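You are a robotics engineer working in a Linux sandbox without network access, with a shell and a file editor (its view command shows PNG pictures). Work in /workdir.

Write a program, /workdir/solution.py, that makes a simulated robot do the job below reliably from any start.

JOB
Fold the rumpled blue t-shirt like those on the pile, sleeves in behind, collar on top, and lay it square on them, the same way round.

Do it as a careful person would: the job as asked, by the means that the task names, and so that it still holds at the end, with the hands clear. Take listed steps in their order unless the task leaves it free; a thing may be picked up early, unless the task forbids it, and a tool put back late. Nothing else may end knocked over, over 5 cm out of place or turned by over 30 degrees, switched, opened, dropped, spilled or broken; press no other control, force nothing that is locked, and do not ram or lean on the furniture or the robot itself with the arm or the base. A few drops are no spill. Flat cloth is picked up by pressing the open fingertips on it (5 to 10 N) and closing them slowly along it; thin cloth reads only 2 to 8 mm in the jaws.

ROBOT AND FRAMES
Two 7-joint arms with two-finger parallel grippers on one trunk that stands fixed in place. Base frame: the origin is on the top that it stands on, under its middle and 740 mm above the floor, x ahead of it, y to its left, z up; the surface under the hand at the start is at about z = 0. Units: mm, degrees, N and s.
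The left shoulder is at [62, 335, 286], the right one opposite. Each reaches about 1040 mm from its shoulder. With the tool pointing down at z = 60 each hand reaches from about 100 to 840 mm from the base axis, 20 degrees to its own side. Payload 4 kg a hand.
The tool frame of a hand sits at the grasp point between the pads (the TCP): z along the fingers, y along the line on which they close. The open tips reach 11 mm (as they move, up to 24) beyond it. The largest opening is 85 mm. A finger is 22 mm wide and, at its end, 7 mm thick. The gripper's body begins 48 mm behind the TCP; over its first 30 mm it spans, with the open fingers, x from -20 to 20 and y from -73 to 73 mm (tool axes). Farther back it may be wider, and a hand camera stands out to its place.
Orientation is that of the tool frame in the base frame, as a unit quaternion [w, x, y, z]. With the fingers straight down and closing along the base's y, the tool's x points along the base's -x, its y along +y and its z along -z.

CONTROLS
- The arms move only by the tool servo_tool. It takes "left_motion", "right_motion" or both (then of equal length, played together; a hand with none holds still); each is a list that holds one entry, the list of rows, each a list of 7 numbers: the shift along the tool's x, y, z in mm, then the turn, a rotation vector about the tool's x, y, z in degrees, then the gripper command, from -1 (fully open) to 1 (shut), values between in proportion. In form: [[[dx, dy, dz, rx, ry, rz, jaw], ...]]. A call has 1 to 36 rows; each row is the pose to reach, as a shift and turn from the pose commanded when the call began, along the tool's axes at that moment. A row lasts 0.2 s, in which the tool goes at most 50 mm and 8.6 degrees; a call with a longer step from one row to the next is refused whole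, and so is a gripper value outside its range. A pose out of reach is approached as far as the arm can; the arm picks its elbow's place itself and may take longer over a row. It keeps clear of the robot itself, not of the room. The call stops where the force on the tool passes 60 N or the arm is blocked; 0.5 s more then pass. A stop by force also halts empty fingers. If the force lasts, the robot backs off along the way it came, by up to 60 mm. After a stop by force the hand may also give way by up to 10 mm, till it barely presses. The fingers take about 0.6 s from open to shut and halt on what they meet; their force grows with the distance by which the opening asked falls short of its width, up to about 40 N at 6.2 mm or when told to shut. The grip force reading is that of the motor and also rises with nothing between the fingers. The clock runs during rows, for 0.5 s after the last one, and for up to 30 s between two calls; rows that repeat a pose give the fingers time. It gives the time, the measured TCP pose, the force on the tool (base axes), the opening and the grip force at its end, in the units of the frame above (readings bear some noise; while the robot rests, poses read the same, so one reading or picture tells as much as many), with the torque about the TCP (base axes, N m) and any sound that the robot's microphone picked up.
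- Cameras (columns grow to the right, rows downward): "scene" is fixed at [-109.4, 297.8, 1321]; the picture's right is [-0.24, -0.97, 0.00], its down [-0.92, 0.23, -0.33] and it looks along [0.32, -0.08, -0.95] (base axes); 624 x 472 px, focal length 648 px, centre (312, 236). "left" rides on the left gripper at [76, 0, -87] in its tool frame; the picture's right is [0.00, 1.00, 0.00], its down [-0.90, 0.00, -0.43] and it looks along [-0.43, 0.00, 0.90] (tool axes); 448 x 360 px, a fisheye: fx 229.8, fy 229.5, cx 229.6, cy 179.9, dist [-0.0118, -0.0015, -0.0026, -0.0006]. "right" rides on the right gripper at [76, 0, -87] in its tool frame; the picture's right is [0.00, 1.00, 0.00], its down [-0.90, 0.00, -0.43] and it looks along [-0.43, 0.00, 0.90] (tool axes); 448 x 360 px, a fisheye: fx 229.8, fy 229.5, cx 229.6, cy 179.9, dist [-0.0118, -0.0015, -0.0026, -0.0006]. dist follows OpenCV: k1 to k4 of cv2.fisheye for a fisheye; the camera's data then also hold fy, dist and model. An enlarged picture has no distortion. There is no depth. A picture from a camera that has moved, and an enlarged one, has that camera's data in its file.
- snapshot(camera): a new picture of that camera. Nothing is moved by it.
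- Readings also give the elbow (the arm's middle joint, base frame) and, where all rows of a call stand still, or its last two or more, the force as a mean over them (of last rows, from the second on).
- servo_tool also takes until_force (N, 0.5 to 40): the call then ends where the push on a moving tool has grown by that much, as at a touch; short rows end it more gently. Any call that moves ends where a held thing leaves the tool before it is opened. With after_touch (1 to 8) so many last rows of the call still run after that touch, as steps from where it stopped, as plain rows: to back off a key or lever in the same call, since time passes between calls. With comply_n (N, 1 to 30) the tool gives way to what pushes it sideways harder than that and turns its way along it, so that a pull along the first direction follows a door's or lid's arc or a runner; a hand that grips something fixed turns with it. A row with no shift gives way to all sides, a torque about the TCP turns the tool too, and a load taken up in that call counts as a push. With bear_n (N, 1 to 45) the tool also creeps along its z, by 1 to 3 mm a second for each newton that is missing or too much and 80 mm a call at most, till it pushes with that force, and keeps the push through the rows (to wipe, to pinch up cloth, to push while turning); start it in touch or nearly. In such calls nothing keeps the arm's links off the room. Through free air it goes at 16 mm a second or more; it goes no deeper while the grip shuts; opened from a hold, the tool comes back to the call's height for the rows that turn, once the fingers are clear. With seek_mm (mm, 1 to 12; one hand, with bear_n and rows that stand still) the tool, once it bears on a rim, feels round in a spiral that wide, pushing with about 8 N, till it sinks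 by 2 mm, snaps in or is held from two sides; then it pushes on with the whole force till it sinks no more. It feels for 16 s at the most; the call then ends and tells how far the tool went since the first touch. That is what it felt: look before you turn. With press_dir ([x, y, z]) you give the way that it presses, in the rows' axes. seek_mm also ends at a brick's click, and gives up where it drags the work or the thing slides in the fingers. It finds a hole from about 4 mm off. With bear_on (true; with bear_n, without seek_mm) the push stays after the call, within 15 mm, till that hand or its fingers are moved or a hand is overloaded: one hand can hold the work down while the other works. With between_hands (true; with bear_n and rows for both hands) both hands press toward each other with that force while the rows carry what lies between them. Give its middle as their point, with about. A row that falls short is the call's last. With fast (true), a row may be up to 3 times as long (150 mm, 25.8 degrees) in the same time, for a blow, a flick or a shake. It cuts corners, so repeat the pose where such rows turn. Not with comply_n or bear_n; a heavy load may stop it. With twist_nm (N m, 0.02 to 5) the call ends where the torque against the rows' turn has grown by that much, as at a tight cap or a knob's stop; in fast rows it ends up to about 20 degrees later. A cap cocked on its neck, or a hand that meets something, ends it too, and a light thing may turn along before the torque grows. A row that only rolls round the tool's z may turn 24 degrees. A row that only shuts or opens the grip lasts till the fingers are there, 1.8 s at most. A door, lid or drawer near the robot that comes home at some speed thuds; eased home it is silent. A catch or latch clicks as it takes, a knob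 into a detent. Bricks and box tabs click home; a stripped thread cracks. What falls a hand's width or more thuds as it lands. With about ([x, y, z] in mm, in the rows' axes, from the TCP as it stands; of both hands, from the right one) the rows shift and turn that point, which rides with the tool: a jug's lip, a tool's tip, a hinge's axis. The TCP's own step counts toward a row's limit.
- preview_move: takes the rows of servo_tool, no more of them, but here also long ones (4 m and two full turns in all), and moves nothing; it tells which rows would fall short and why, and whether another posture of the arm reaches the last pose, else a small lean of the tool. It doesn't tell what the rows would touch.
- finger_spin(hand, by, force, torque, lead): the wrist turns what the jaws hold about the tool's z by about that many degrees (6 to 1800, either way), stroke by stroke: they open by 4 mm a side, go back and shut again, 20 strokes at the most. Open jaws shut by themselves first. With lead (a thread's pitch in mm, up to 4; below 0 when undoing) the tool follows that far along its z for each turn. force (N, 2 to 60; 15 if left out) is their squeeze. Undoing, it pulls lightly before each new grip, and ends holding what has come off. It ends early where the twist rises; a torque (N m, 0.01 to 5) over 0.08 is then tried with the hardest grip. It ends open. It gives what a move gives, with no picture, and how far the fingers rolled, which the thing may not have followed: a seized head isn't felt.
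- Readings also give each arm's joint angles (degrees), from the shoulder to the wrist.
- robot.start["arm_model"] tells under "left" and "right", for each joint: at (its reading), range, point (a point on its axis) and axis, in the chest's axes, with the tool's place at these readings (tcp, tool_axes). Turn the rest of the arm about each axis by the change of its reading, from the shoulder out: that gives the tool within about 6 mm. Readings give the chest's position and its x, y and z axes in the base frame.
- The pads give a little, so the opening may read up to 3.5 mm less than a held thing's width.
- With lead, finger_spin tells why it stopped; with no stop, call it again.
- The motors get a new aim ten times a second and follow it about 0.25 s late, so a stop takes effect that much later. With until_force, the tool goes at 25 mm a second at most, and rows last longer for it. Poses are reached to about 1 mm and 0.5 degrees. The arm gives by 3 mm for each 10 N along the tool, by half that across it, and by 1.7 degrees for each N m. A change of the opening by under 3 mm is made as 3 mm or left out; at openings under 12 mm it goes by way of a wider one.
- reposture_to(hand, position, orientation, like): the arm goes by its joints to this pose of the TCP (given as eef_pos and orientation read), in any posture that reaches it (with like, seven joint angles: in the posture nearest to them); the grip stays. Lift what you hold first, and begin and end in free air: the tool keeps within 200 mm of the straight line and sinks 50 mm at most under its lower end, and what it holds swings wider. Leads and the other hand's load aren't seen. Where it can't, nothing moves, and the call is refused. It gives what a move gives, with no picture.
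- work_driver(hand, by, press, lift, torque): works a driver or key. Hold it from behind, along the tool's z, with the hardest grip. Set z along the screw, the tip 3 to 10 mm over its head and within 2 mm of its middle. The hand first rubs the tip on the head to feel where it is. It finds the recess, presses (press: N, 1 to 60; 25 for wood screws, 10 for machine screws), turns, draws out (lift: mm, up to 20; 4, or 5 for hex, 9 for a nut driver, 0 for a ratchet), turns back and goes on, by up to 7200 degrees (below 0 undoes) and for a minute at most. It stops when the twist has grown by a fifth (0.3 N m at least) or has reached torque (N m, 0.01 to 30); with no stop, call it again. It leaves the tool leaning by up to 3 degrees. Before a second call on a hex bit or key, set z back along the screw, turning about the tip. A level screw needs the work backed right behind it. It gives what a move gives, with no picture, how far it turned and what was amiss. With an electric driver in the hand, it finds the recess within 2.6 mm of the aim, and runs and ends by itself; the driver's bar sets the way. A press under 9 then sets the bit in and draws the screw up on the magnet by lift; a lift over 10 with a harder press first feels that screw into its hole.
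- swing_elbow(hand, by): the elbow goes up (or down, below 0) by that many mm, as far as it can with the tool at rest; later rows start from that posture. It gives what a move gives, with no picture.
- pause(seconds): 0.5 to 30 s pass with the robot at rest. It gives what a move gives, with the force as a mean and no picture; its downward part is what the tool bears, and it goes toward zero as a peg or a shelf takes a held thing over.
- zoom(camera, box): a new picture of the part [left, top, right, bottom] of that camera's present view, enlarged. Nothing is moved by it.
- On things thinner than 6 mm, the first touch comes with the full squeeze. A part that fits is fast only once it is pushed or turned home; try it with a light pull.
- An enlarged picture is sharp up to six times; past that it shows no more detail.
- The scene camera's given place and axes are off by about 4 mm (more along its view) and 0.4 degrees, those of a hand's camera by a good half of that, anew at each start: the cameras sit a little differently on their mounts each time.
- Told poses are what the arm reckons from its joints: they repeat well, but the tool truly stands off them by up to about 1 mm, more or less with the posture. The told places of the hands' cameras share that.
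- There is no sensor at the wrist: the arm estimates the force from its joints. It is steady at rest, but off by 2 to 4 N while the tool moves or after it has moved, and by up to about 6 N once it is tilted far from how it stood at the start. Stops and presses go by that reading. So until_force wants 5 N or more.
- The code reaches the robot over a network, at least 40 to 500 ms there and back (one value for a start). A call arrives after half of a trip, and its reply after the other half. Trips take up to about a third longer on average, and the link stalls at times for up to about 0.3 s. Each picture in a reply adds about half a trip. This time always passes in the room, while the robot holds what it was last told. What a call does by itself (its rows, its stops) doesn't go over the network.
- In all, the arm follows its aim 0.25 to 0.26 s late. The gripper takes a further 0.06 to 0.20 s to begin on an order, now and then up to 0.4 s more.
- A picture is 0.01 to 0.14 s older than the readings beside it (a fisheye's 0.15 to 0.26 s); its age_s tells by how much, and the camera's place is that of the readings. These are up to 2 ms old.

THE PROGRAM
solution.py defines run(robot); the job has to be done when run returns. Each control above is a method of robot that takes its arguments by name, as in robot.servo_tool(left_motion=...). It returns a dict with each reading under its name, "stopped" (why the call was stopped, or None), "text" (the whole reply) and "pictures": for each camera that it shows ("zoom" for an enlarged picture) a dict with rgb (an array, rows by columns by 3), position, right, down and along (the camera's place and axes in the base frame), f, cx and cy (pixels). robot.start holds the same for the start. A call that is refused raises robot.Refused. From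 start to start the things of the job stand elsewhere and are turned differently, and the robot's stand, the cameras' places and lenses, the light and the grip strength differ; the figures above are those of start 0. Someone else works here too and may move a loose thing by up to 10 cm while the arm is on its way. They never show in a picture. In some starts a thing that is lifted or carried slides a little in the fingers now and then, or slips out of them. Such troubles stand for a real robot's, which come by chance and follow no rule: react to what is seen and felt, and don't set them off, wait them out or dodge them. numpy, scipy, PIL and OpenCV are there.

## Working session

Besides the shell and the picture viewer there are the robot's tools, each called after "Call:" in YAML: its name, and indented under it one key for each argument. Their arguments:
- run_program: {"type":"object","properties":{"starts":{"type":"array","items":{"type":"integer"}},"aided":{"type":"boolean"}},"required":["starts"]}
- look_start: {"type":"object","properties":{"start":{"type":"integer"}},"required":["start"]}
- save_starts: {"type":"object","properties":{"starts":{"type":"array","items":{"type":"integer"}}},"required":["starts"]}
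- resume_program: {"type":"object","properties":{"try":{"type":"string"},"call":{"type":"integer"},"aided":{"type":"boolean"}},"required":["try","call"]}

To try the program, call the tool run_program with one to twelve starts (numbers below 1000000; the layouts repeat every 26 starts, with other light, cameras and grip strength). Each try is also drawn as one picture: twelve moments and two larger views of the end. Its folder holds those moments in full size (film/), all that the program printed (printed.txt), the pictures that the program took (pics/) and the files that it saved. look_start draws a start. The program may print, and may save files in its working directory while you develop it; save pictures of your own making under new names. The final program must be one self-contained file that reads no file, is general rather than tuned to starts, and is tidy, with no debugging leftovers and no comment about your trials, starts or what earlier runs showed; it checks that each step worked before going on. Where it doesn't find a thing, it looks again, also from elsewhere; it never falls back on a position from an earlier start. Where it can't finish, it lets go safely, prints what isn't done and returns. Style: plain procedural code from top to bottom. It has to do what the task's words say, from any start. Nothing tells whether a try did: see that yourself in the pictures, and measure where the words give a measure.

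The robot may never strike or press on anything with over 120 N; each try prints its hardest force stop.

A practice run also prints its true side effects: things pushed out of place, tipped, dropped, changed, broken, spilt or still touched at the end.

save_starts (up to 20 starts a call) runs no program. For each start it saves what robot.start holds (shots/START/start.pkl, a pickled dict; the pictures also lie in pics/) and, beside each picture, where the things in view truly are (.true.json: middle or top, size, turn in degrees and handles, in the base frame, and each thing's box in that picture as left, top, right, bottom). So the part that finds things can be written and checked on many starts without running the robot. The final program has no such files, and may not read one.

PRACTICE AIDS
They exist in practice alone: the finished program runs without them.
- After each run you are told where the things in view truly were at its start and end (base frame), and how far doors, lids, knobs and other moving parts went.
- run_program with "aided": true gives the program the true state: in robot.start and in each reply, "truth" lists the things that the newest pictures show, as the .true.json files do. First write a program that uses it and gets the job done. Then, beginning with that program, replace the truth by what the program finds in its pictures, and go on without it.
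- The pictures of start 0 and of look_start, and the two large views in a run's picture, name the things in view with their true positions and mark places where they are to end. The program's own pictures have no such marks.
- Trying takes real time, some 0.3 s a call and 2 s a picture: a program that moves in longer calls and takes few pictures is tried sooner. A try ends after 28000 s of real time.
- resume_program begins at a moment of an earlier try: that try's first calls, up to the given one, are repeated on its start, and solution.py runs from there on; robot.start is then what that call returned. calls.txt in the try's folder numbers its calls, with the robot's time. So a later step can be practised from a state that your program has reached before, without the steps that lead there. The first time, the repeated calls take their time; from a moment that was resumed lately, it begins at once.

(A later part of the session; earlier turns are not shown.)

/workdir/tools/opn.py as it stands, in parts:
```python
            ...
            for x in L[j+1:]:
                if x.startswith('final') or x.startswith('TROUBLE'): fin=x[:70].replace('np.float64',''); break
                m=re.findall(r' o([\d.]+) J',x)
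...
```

View /workdir/view/a.png

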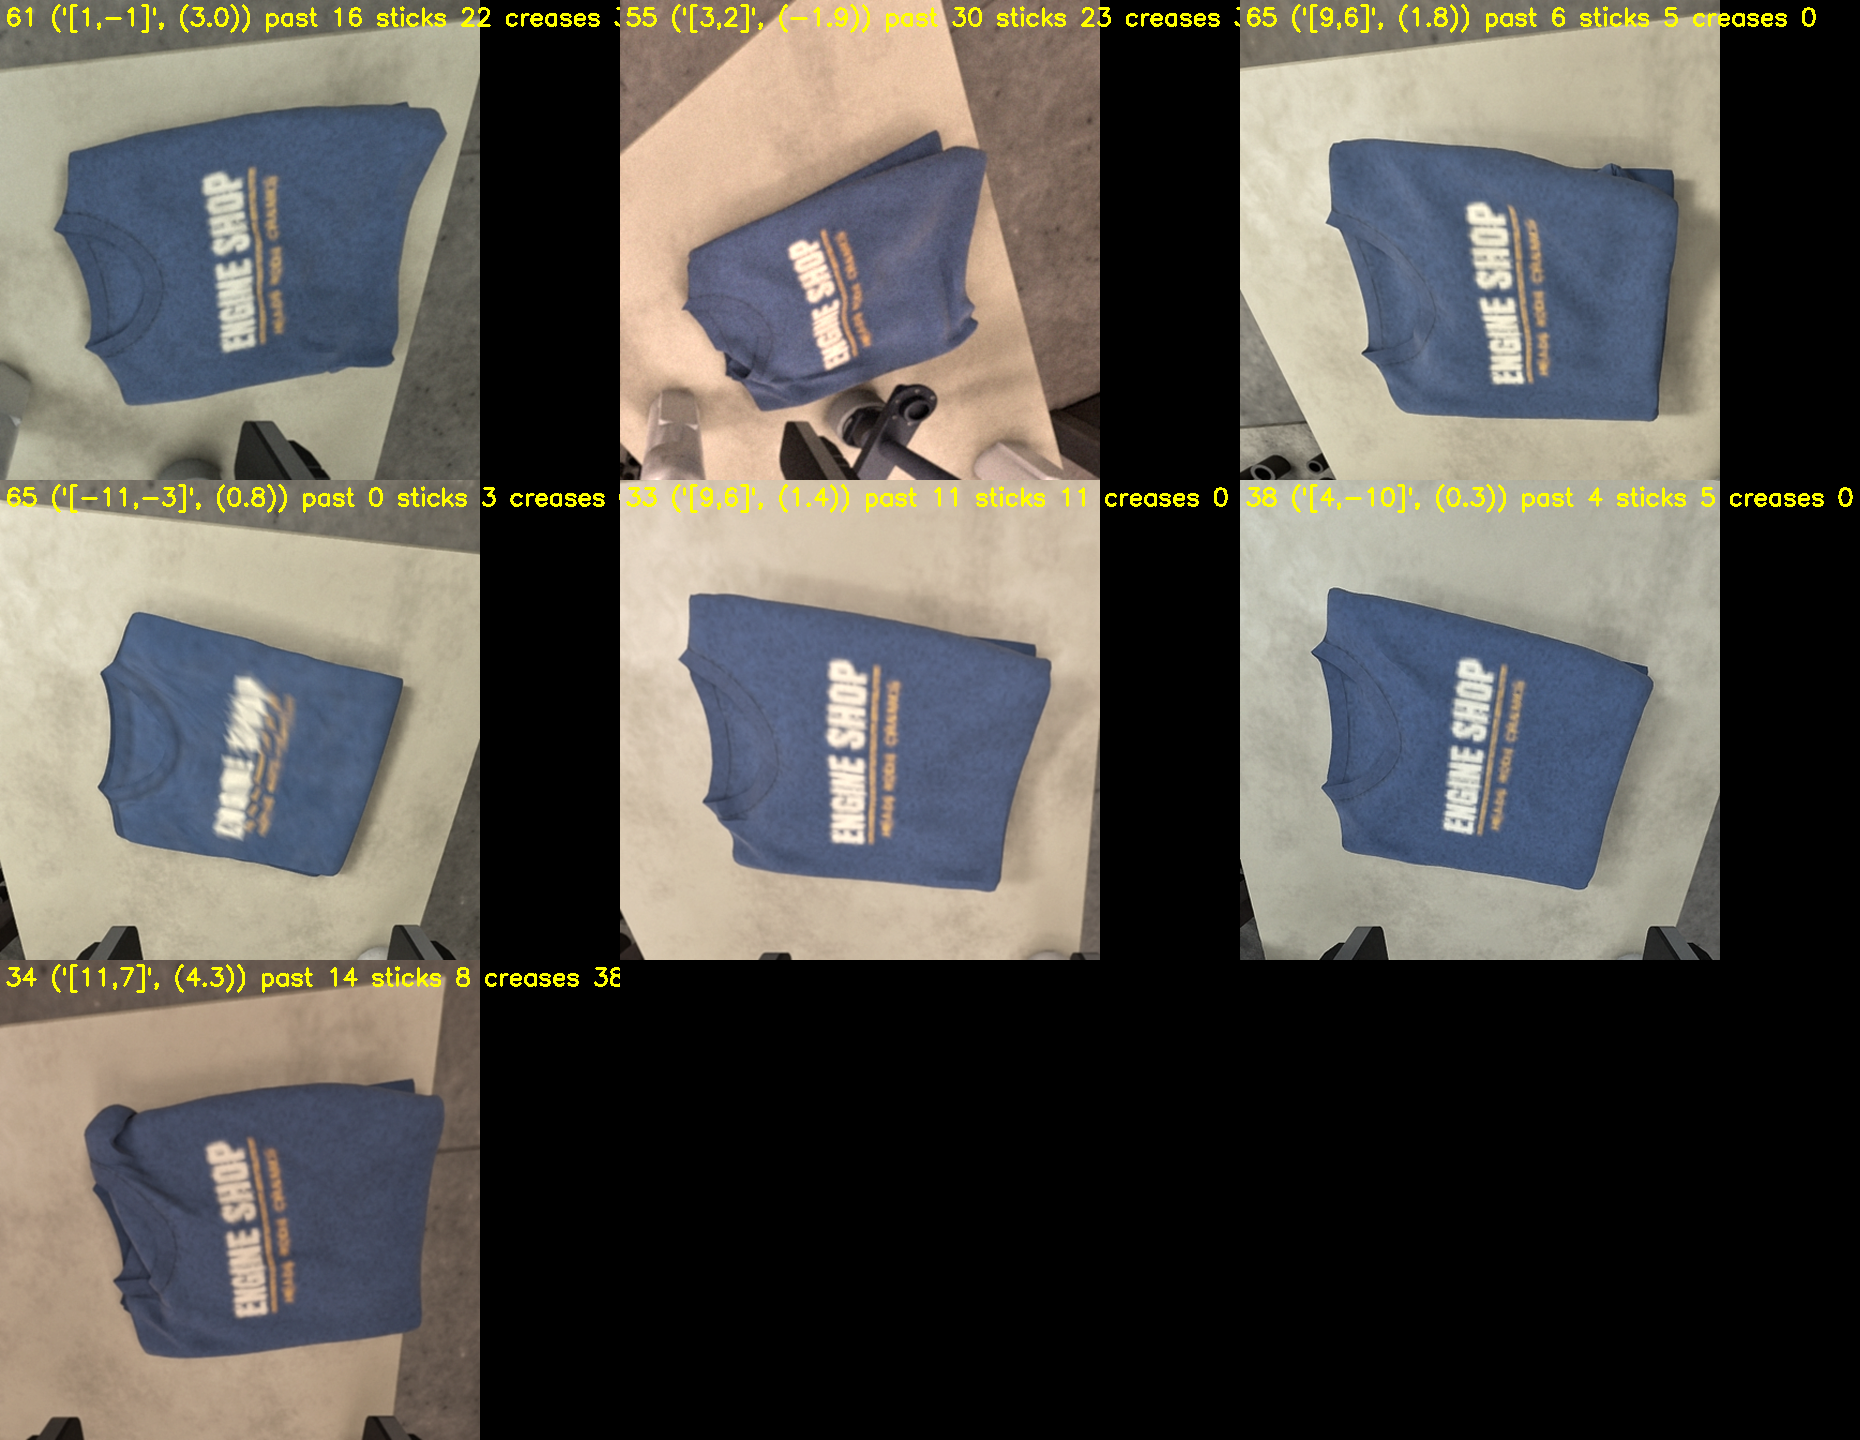

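```bash
cd /workdir; for d in runs/016_start* runs/017_start* runs/018_start*; do s=${d##*start}; grep -h "^side fold\|past -1 \|^final\|^lengths\|^ends" $d/log.txt | awk -v n="$d $((s%26))" '/^ends/{e=$0} /^lengths/{l=$0} /^side fold/{sf=$4" "$5} /past -1 /{p=$0} /^final/{print n, sf, l; print "    " e; print p; print "    " $0}' ; done | sed 's/np.float64//' | cut -c1-150
```

```text
runs/016_start12 12 1 left lengths 351 skew 1.0 [245,246]
    ends [348,348,349,349,349,348,349,352,352,351,352,353,354,354,352,353,353,354,354,353]

    final ('[-3,-1]', (1.3))
runs/016_start21 21 1 left lengths 354 skew -0.9 [245,244]
    ends [357,356,357,356,355,354,355,353,355,353,355,353,355,353,352,351,352,351,352,351]

    final None
runs/016_start4 4 1 left lengths 362 skew 1.9 [246,236]
    ends [356,356,358,357,359,358,360,360,359,361,362,364,364,366,366,365,367,366,368,368]

    final ('[-1,-2]', (0.6))
runs/016_start7 7 1 left lengths 353 skew 1.4 [246,238]
    ends [353,351,351,349,350,351,351,350,351,352,353,354,355,356,356,356,356,357,358,359]

    final ('[5,7]', (2.8))
runs/016_start9 9 1 left lengths 357 skew 1.1 [246,234]
    ends [351,354,355,355,355,355,356,356,356,356,357,356,356,357,358,359,360,360,360,360]

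    final ('[-9,-14]', (-3.9))
runs/017_start26 0 1 left lengths 363 skew -0.4 [246,230]
    ends [364,364,364,362,362,362,364,363,362,365,363,364,363,363,363,362,360,362,360,358]
   past -1 wall 0 [3,2,-3,-9,-9,-10,-10,-11,-9,-8,-6,-9,-7,-9,-11,-12,-15,-19]
    final ('[-3,6]', (1.2)) past 13 sticks 12
runs/017_start27 1 1 left lengths 371 skew -1.1 [246,233]
    ends [374,376,373,375,373,373,372,371,370,369,0,370,370,368,369,367,369,368,368,366]
   past -1 wall 0 [9,15,12,13,13,13,14,12,13,15,12,12,13,13,13,14,11,12]
    final ('[-1,-9]', (1.7)) past 15 sticks 4
runs/017_start29 3 1 left lengths 372 skew 1.3 [238,246]
    ends [0,367,368,369,371,371,371,371,371,371,372,372,375,375,375,375,375,375,376,376]
   past -1 wall 0 [2,-2,-7,-11,-16,-14,-12,-11,-9,-5,-2,6,10,18,19,7,-5,-21]
    final ('[-3,-19]', (-3.3)) past 22 sticks 21
runs/017_start29 3 1 left lengths 372 skew 1.3 [238,246]
    ends [0,367,368,369,371,371,371,371,371,371,372,372,375,375,375,375,375,375,376,376]
   past -1 wall 0 [-60,-60,-2,-5,-9,-17,-24,-26,-24,-26,-26,-25,-24,-25,-23,-26,-26,-28]
    final None past 39 sticks 24
runs/017_start31 5 1 left lengths 361 skew -1.3 [246,232]
    ends [365,366,365,363,364,362,361,362,360,361,359,360,359,360,361,359,360,358,357,355]
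   past -1 wall 0 [5,5,2,2,5,5,5,3,10,18,21,23,18,8,3,-7,-17,-16]
    final ('[5,21]', (3.7)) past 23 sticks 18
runs/017_start35 9 1 left lengths 376 skew -0.5 [246,228]
    ends [378,377,377,376,378,378,378,377,377,376,377,377,377,377,377,375,375,373,373,370]
   past -1 wall 0 [-15,3,16,20,22,27,28,34,45,58,68,70,70,70,70,70,70,-18]
    final ('[-7,-7]', (-1.8)) past 70 sticks 5
runs/017_start35 9 1 left lengths 369 skew -3.5 [242,233]
    ends [377,378,377,377,377,374,374,372,371,370,368,368,367,364,364,364,361,359,358,358]
   past -1 wall 0 [9,7,2,1,5,6,6,7,7,12,15,20,23,30,30,24,18,-13]
    final ('[-10,0]', (0.6)) past 31 sticks 16
runs/017_start35 9 1 left lengths 369 skew -3.5 [242,233]
    ends [377,378,377,377,377,374,374,372,371,370,368,368,367,364,364,364,361,359,358,358]
   past -1 wall 0 [9,7,2,1,5,6,3,3,1,8,12,17,23,29,28,24,18,-13]
    final ('[-6,0]', (1.6)) past 30 sticks 18
runs/017_start35 9 1 left lengths 369 skew -3.5 [242,233]
    ends [377,378,377,377,377,374,374,372,371,370,368,368,367,364,364,364,361,359,358,358]
   past -1 wall 0 [9,7,2,1,3,6,3,3,1,5,10,17,19,29,28,24,18,-13]
    final ('[-6,-1]', (1.6)) past 30 sticks 18
runs/017_start35 9 1 left lengths 369 skew -3.5 [242,233]
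    ends [377,378,377,377,377,374,374,372,371,370,368,368,367,364,364,364,361,359,358,358]
   past -1 wall 0 [9,7,2,1,3,6,3,3,1,5,10,17,19,29,28,24,18,-17]
    final ('[-6,-1]', (1.6)) past 30 sticks 19
runs/017_start35 9 1 left lengths 369 skew -3.5 [242,233]
    ends [377,378,377,377,377,374,374,372,371,370,368,368,367,364,364,364,361,359,358,358]
   past -1 wall 0 [9,7,2,1,3,6,3,3,1,5,10,16,19,29,27,24,18,-17]
    final ('[-6,-2]', (1.6)) past 30 sticks 19
runs/017_start35 9 1 left lengths 369 skew -3.5 [242,233]
    ends [377,378,377,377,377,374,374,372,371,370,368,368,367,364,364,364,361,359,358,358]
   past -1 wall 0 [9,7,2,1,3,2,3,3,1,5,10,16,19,29,27,24,18,-17]
    final ('[-5,-1]', (1.6)) past 30 sticks 19
runs/017_start35 9 1 left lengths 369 skew -3.5 [242,233]
    ends [377,378,377,377,377,374,374,372,371,370,368,368,367,364,364,364,361,359,358,358]
   past -1 wall 0 [9,7,2,1,3,2,3,3,1,5,10,17,19,29,28,24,18,-17]
    final ('[-5,-2]', (1.6)) past 30 sticks 19
runs/017_start35 9 1 left lengths 369 skew -3.5 [242,233]
    ends [377,378,377,377,377,374,374,372,371,370,368,368,367,364,364,364,361,359,358,358]
   past -1 wall 0 [9,7,2,1,3,6,3,3,1,5,10,17,19,29,27,24,18,-17]
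    final ('[-6,-2]', (1.6)) past 29 sticks 18
runs/017_start35 9 1 left lengths 369 skew -3.5 [242,233]
    ends [377,378,377,377,377,374,374,372,371,370,368,368,367,364,364,364,361,359,358,358]
   past -1 wall 0 [9,7,2,1,3,2,3,3,1,5,10,17,19,29,27,24,18,-17]
    final ('[-6,-1]', (1.6)) past 29 sticks 18
runs/017_start35 9 1 left lengths 369 skew -3.5 [242,233]
    ends [377,378,377,377,377,374,374,372,371,370,368,368,367,364,364,364,361,359,358,358]
   past -1 wall 0 [9,7,2,1,3,6,3,3,1,5,10,17,19,29,27,24,18,-17]
    final ('[-6,-2]', (1.6)) past 30 sticks 18
runs/017_start35 9 1 left lengths 369 skew -3.5 [242,233]
    ends [377,378,377,377,377,374,374,372,371,370,368,368,367,364,364,364,361,359,358,358]
   past -1 wall 0 [9,7,2,1,3,2,3,3,1,5,10,17,19,29,27,24,18,-17]
    final ('[-6,-2]', (1.6)) past 29 sticks 18
runs/017_start35 9 1 left lengths 369 skew -3.5 [242,233]
    ends [377,378,377,377,377,374,374,372,371,370,368,368,367,364,364,364,361,359,358,358]
   past -1 wall 0 [9,7,2,1,3,6,3,3,1,5,10,17,19,29,27,24,18,-17]
    final ('[-6,-2]', (1.6)) past 29 sticks 18
runs/017_start35 9 1 left lengths 369 skew -3.5 [242,233]
    ends [377,378,377,377,377,374,374,372,371,370,368,368,367,364,364,364,361,359,358,358]
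   past -1 wall 0 [9,7,2,1,3,2,3,3,1,5,10,17,19,29,27,24,18,-17]
    final ('[-5,-1]', (1.6)) past 30 sticks 19
runs/017_start35 9 1 left lengths 369 skew -3.5 [242,233]
    ends [377,378,377,377,377,374,374,372,371,370,368,368,367,364,364,364,361,359,358,358]
   past -1 wall 0 [9,7,2,1,3,6,3,3,1,5,10,17,23,29,28,24,18,-17]
    final ('[-6,-1]', (1.6)) past 30 sticks 19
runs/017_start35 9 1 left lengths 369 skew -3.5 [242,233]
    ends [377,378,377,377,377,374,374,372,371,370,368,368,367,364,364,364,361,359,358,358]
   past -1 wall 0 [9,7,2,1,3,6,3,3,1,5,10,17,19,29,28,24,18,-17]
    final ('[-5,-1]', (1.6)) past 30 sticks 19
runs/017_start35 9 1 left lengths 369 skew -3.5 [242,233]
    ends [377,378,377,377,377,374,374,372,371,370,368,368,367,364,364,364,361,359,358,358]
   past -1 wall 0 [9,7,2,1,3,6,3,3,1,5,10,17,19,29,28,24,18,-17]
    final ('[-6,-2]', (1.6)) past 29 sticks 18
runs/017_start35 9 1 left lengths 369 skew -3.5 [242,233]
    ends [377,378,377,377,377,374,374,372,371,370,368,368,367,364,364,364,361,359,358,358]
   past -1 wall 0 [9,7,2,1,3,6,3,3,1,5,10,17,19,29,27,24,18,-17]
    final ('[-6,-1]', (1.6)) past 30 sticks 19
runs/017_start35 9 1 left lengths 369 skew -3.5 [242,233]
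    ends [377,378,377,377,377,374,374,372,371,370,368,368,367,364,364,364,361,359,358,358]
   past -1 wall 0 [9,7,1,1,3,6,3,3,1,5,10,17,19,29,28,24,18,-17]
    final ('[-5,-1]', (1.6)) past 30 sticks 19
runs/017_start35 9 1 left lengths 369 skew -3.5 [242,233]
    ends [377,378,377,377,377,374,374,372,371,370,368,368,367,364,364,364,361,359,358,358]
   past -1 wall 0 [9,7,2,1,3,2,3,3,1,5,10,17,19,29,27,24,18,-17]
    final ('[-6,-2]', (1.6)) past 29 sticks 18
runs/017_start35 9 1 left lengths 369 skew -3.5 [242,233]
    ends [377,378,377,377,377,374,374,372,371,370,368,368,367,364,364,364,361,359,358,358]
   past -1 wall 0 [9,7,2,1,3,2,3,3,1,5,10,16,23,29,28,24,18,-17]
    final ('[-6,-1]', (1.6)) past 30 sticks 19
runs/017_start35 9 1 left lengths 369 skew -3.5 [242,233]
    ends [377,378,377,377,377,374,374,372,371,370,368,368,367,364,364,364,361,359,358,358]
   past -1 wall 0 [9,7,2,1,3,6,3,3,1,5,10,16,19,29,28,24,18,-17]
    final ('[-6,-2]', (1.6)) past 30 sticks 19
runs/017_start35 9 1 left lengths 369 skew -3.5 [242,233]
    ends [377,378,377,377,377,374,374,372,371,370,368,368,367,364,364,364,361,359,358,358]
   past -1 wall 0 [9,7,2,1,3,6,3,3,1,5,10,17,23,29,28,24,18,-17]
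    final ('[-6,-1]', (1.6)) past 30 sticks 19
runs/017_start35 9 1 left lengths 369 skew -3.5 [242,233]
    ends [377,378,377,377,377,374,374,372,371,370,368,368,367,364,364,364,361,359,358,358]
   past -1 wall 0 [9,7,4,1,5,6,3,3,1,5,10,17,23,29,28,24,18,-13]
    final ('[-6,-2]', (1.6)) past 30 sticks 18
runs/017_start35 9 1 left lengths 369 skew -3.5 [242,233]
    ends [377,378,377,377,377,374,374,372,371,370,368,368,367,364,364,364,361,359,358,358]
   past -1 wall 0 [9,7,2,1,3,6,3,3,1,5,10,17,23,29,28,24,18,-17]
    final ('[-6,-1]', (1.6)) past 30 sticks 19
runs/017_start35 9 1 left lengths 369 skew -3.5 [242,233]
    ends [377,378,377,377,377,374,374,372,371,370,368,368,367,364,364,364,361,359,358,358]
   past -1 wall 0 [9,7,2,1,3,2,3,3,1,5,10,17,19,29,27,24,18,-17]
    final ('[-6,-2]', (1.6)) past 30 sticks 19
runs/017_start35 9 1 left lengths 369 skew -3.5 [242,233]
    ends [377,378,377,377,377,374,374,372,371,370,368,368,367,364,364,364,361,359,358,358]
   past -1 wall 0 [9,7,1,1,3,2,3,3,1,5,10,16,19,29,28,24,18,-17]
    final ('[-6,-1]', (1.6)) past 30 sticks 19
runs/017_start35 9 1 left lengths 369 skew -3.5 [242,233]
    ends [377,378,377,377,377,374,374,372,371,370,368,368,367,364,364,364,361,359,358,358]
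   past -1 wall 0 [9,7,2,1,3,6,3,3,1,5,10,17,19,26,27,24,18,-17]
    final ('[-6,-1]', (1.6)) past 30 sticks 19
runs/017_start35 9 1 left lengths 369 skew -3.5 [242,233]
    ends [377,378,377,377,377,374,374,372,371,370,368,368,367,364,364,364,361,359,358,358]
   past -1 wall 0 [9,7,1,1,3,2,3,3,1,5,10,17,19,26,28,24,18,-17]
    final ('[-6,-2]', (1.6)) past 30 sticks 19
runs/017_start35 9 1 left lengths 369 skew -3.5 [242,233]
    ends [377,378,377,377,377,374,374,372,371,370,368,368,367,364,364,364,361,359,358,358]
   past -1 wall 0 [9,4,2,1,3,2,3,3,1,4,10,17,19,26,27,24,18,-17]
    final ('[-6,-1]', (1.6)) past 30 sticks 19
runs/017_start35 9 1 left lengths 369 skew -3.5 [242,233]
    ends [377,378,377,377,377,374,374,372,371,370,368,368,367,364,364,364,361,359,358,358]
   past -1 wall 0 [9,7,2,1,3,2,3,3,1,5,10,17,19,29,27,24,18,-17]
    final ('[-6,-2]', (1.6)) past 29 sticks 17
runs/017_start35 9 1 left lengths 369 skew -3.5 [242,233]
    ends [377,378,377,377,377,374,374,372,371,370,368,368,367,364,364,364,361,359,358,358]
   past -1 wall 0 [9,7,2,1,3,6,3,3,1,5,10,17,19,29,28,24,18,-17]
    final ('[-6,-2]', (1.6)) past 30 sticks 19
runs/017_start35 9 1 left lengths 369 skew -3.5 [242,233]
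    ends [377,378,377,377,377,374,374,372,371,370,368,368,367,364,364,364,361,359,358,358]
   past -1 wall 0 [9,7,2,1,3,6,3,3,1,5,10,17,23,29,28,24,18,-17]
    final ('[-6,-1]', (1.6)) past 30 sticks 19
runs/017_start35 9 1 left lengths 369 skew -3.5 [242,233]
    ends [377,378,377,377,377,374,374,372,371,370,368,368,367,364,364,364,361,359,358,358]
   past -1 wall 0 [9,7,2,1,3,6,3,3,1,5,10,16,23,29,27,24,18,-17]
    final ('[-6,-2]', (1.6)) past 30 sticks 19
runs/017_start35 9 1 left lengths 369 skew -3.5 [242,233]
    ends [377,378,377,377,377,374,374,372,371,370,368,368,367,364,364,364,361,359,358,358]
   past -1 wall 0 [9,7,2,1,3,2,3,3,1,5,10,17,19,26,27,24,18,-17]
    final ('[-6,-1]', (1.6)) past 30 sticks 19
runs/017_start35 9 1 left lengths 369 skew -3.5 [242,233]
    ends [377,378,377,377,377,374,374,372,371,370,368,368,367,364,364,364,361,359,358,358]
   past -1 wall 0 [9,7,2,1,3,6,3,3,1,5,10,17,19,29,28,24,18,-17]
    final ('[-6,-2]', (1.6)) past 30 sticks 19
runs/017_start35 9 1 left lengths 369 skew -3.5 [242,233]
    ends [377,378,377,377,377,374,374,372,371,370,368,368,367,364,364,364,361,359,358,358]
   past -1 wall 0 [9,7,2,1,3,6,4,3,1,5,10,17,23,29,28,24,18,-17]
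    final ('[-6,-2]', (1.6)) past 31 sticks 20
runs/017_start35 9 1 left lengths 369 skew -3.5 [242,233]
    ends [377,378,377,377,377,374,374,372,371,370,368,368,367,364,364,364,361,359,358,358]
   past -1 wall 0 [9,7,2,1,3,2,3,3,1,5,10,17,23,29,28,24,18,-17]
    final ('[-6,-2]', (1.6)) past 30 sticks 19
runs/017_start35 9 1 left lengths 369 skew -3.5 [242,233]
    ends [377,378,377,377,377,374,374,372,371,370,368,368,367,364,364,364,361,359,358,358]
   past -1 wall 0 [9,7,2,1,3,6,3,3,1,5,10,17,23,29,28,24,18,-17]
    final ('[-6,-1]', (1.6)) past 30 sticks 19
runs/017_start35 9 1 left lengths 369 skew -3.5 [242,233]
    ends [377,378,377,377,377,374,374,372,371,370,368,368,367,364,364,364,361,359,358,358]
   past -1 wall 0 [9,7,2,1,3,6,3,3,1,5,10,17,19,29,27,24,18,-17]
    final ('[-6,-2]', (1.6)) past 30 sticks 19
runs/017_start47 21 1 left lengths 371 skew -1.1 [245,246]
    ends [377,375,375,374,373,373,371,372,372,371,370,370,369,369,370,369,368,369,369,367]
   past -1 wall 0 [4,3,3,-1,-2,-3,-4,-4,-2,-3,0,-1,-1,1,7,6,4,-2]
    final ('[8,1]', (0.6)) past 12 sticks 5
runs/017_start49 23 1 left lengths 367 skew -1.2 [246,237]
    ends [368,372,370,371,369,367,368,368,368,366,367,365,366,364,365,366,365,363,364,362]
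   past -1 wall 0 [0,1,4,9,11,9,9,9,12,14,22,27,31,35,48,55,63,40]
    final ('[1,-6]', (0.3)) past 63 sticks 35
runs/017_start49 23 1 left lengths 362 skew -0.6 [246,233]
    ends [365,363,361,362,363,364,362,363,364,365,363,364,363,361,362,362,361,359,358,356]
   past -1 wall 0 [-12,-1,-6,-10,-15,-14,-13,-10,-10,-7,-3,0,5,9,4,-16,-17,-17]
    final ('[-1,-4]', (0.8)) past 14 sticks 15
runs/017_start80 2 -1 left lengths 370 skew -2.3 [229,246]
    ends [376,377,375,377,374,374,373,372,372,369,369,369,366,366,366,366,366,364,364,361]
   past -1 wall 0 [16,15,11,7,5,1,0,0,0,-1,0,-1,0,1,2,5,7,9]
    final ('[2,21]', (1.2)) past 17 sticks 12
runs/017_start88 10 1 left lengths 363 skew 0.2 [229,246]
    ends [363,362,362,362,361,363,362,363,365,364,363,364,363,365,364,363,364,363,362,364]
   past -1 wall 0 [1,-2,-3,-4,-5,-5,-4,-4,-3,-1,1,3,7,11,8,7,1,-19]
    final ('[7,-15]', (-0.2)) past 11 sticks 10
runs/018_start33 7 1 left lengths 358 skew 0.2 [237,246]
    ends [356,357,358,359,357,358,358,357,358,360,359,359,360,359,359,360,358,359,357,356]
   past -1 wall 0 [-1,-3,-2,-4,-5,-5,-5,-5,-5,-2,-1,3,4,5,9,10,8,-14]
    final ('[9,6]', (1.4)) past 11 sticks 11 creases 0
runs/018_start34 8 1 left lengths 377 skew -0.7 [246,231]
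    ends [378,379,382,381,380,379,379,376,377,377,377,376,375,375,375,375,375,376,376,376]
   past -1 wall 0 [-26,13,10,7,5,4,4,3,3,4,6,5,5,8,11,12,10,-21]
    final ('[11,7]', (4.3)) past 14 sticks 8 creases 381
runs/018_start38 12 1 left lengths 356 skew -0.6 [245,246]
    ends [359,360,357,358,357,358,356,355,356,356,355,354,355,355,355,356,356,357,354,352]
   past -1 wall 0 [-8,-4,-2,-3,-3,-6,-4,-7,-5,-6,-6,-5,-4,-5,-4,-3,-1,-4]
    final ('[4,-10]', (0.3)) past 4 sticks 5 creases 0
runs/018_start55 3 1 left lengths 371 skew -2.5 [245,239]
    ends [379,379,378,378,377,375,374,373,372,372,372,371,369,368,367,366,366,365,365,361]
   past -1 wall 0 [-3,-8,-5,-10,-12,-10,-8,-3,-1,5,10,14,19,24,29,18,-15,-18]
    final ('[3,2]', (-1.9)) past 30 sticks 23 creases 368
runs/018_start58 6  lengths 348 skew 0.8 [239,228]
    ends [353,350,0,0,0,0,0,0,0,0,0,0,0,0,0,340,344,350,351,355]
   past -1 wall 0 [-60,-36,-13,-13,-11,-12,-10,-9,-9,-10,-11,-12,-10,-11,-12,-13,-14,-15]
    final ('[-9,-3]', (1.2)) past 0 sticks 5 creases 0
runs/018_start61 9 1 left lengths 349 skew -2.3 [246,246]
    ends [361,358,355,356,354,352,350,351,350,348,349,348,346,346,347,347,345,343,345,343]
   past -1 wall 0 [-8,-6,-5,-7,-9,-11,-12,-13,-11,-12,-9,-8,-7,-2,5,12,14,3]
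    final ('[1,-1]', (3.0)) past 16 sticks 22 creases 31
runs/018_start65 13 1 left lengths 365 skew -1.1 [241,246]
    ends [0,0,0,365,366,366,367,365,366,367,364,365,365,364,363,362,363,361,362,359]
   past -1 wall 0 [-2,-3,-4,-5,-5,-4,-2,-2,-1,-2,0,-1,1,3,2,2,-3,-7]
    final ('[9,6]', (1.8)) past 6 sticks 5 creases 0
runs/018_start65 13 1 left lengths 365 skew -1.1 [241,246]
    ends [0,0,0,365,366,366,367,365,366,367,364,365,365,364,363,362,363,361,362,359]
   past -1 wall 0 [-60,-22,-11,-10,-10,-8,-7,-6,-7,-8,-7,-7,-8,-8,-7,-10,-9,-12]
    final ('[-11,-3]', (0.8)) past 0 sticks 3 creases 0
```

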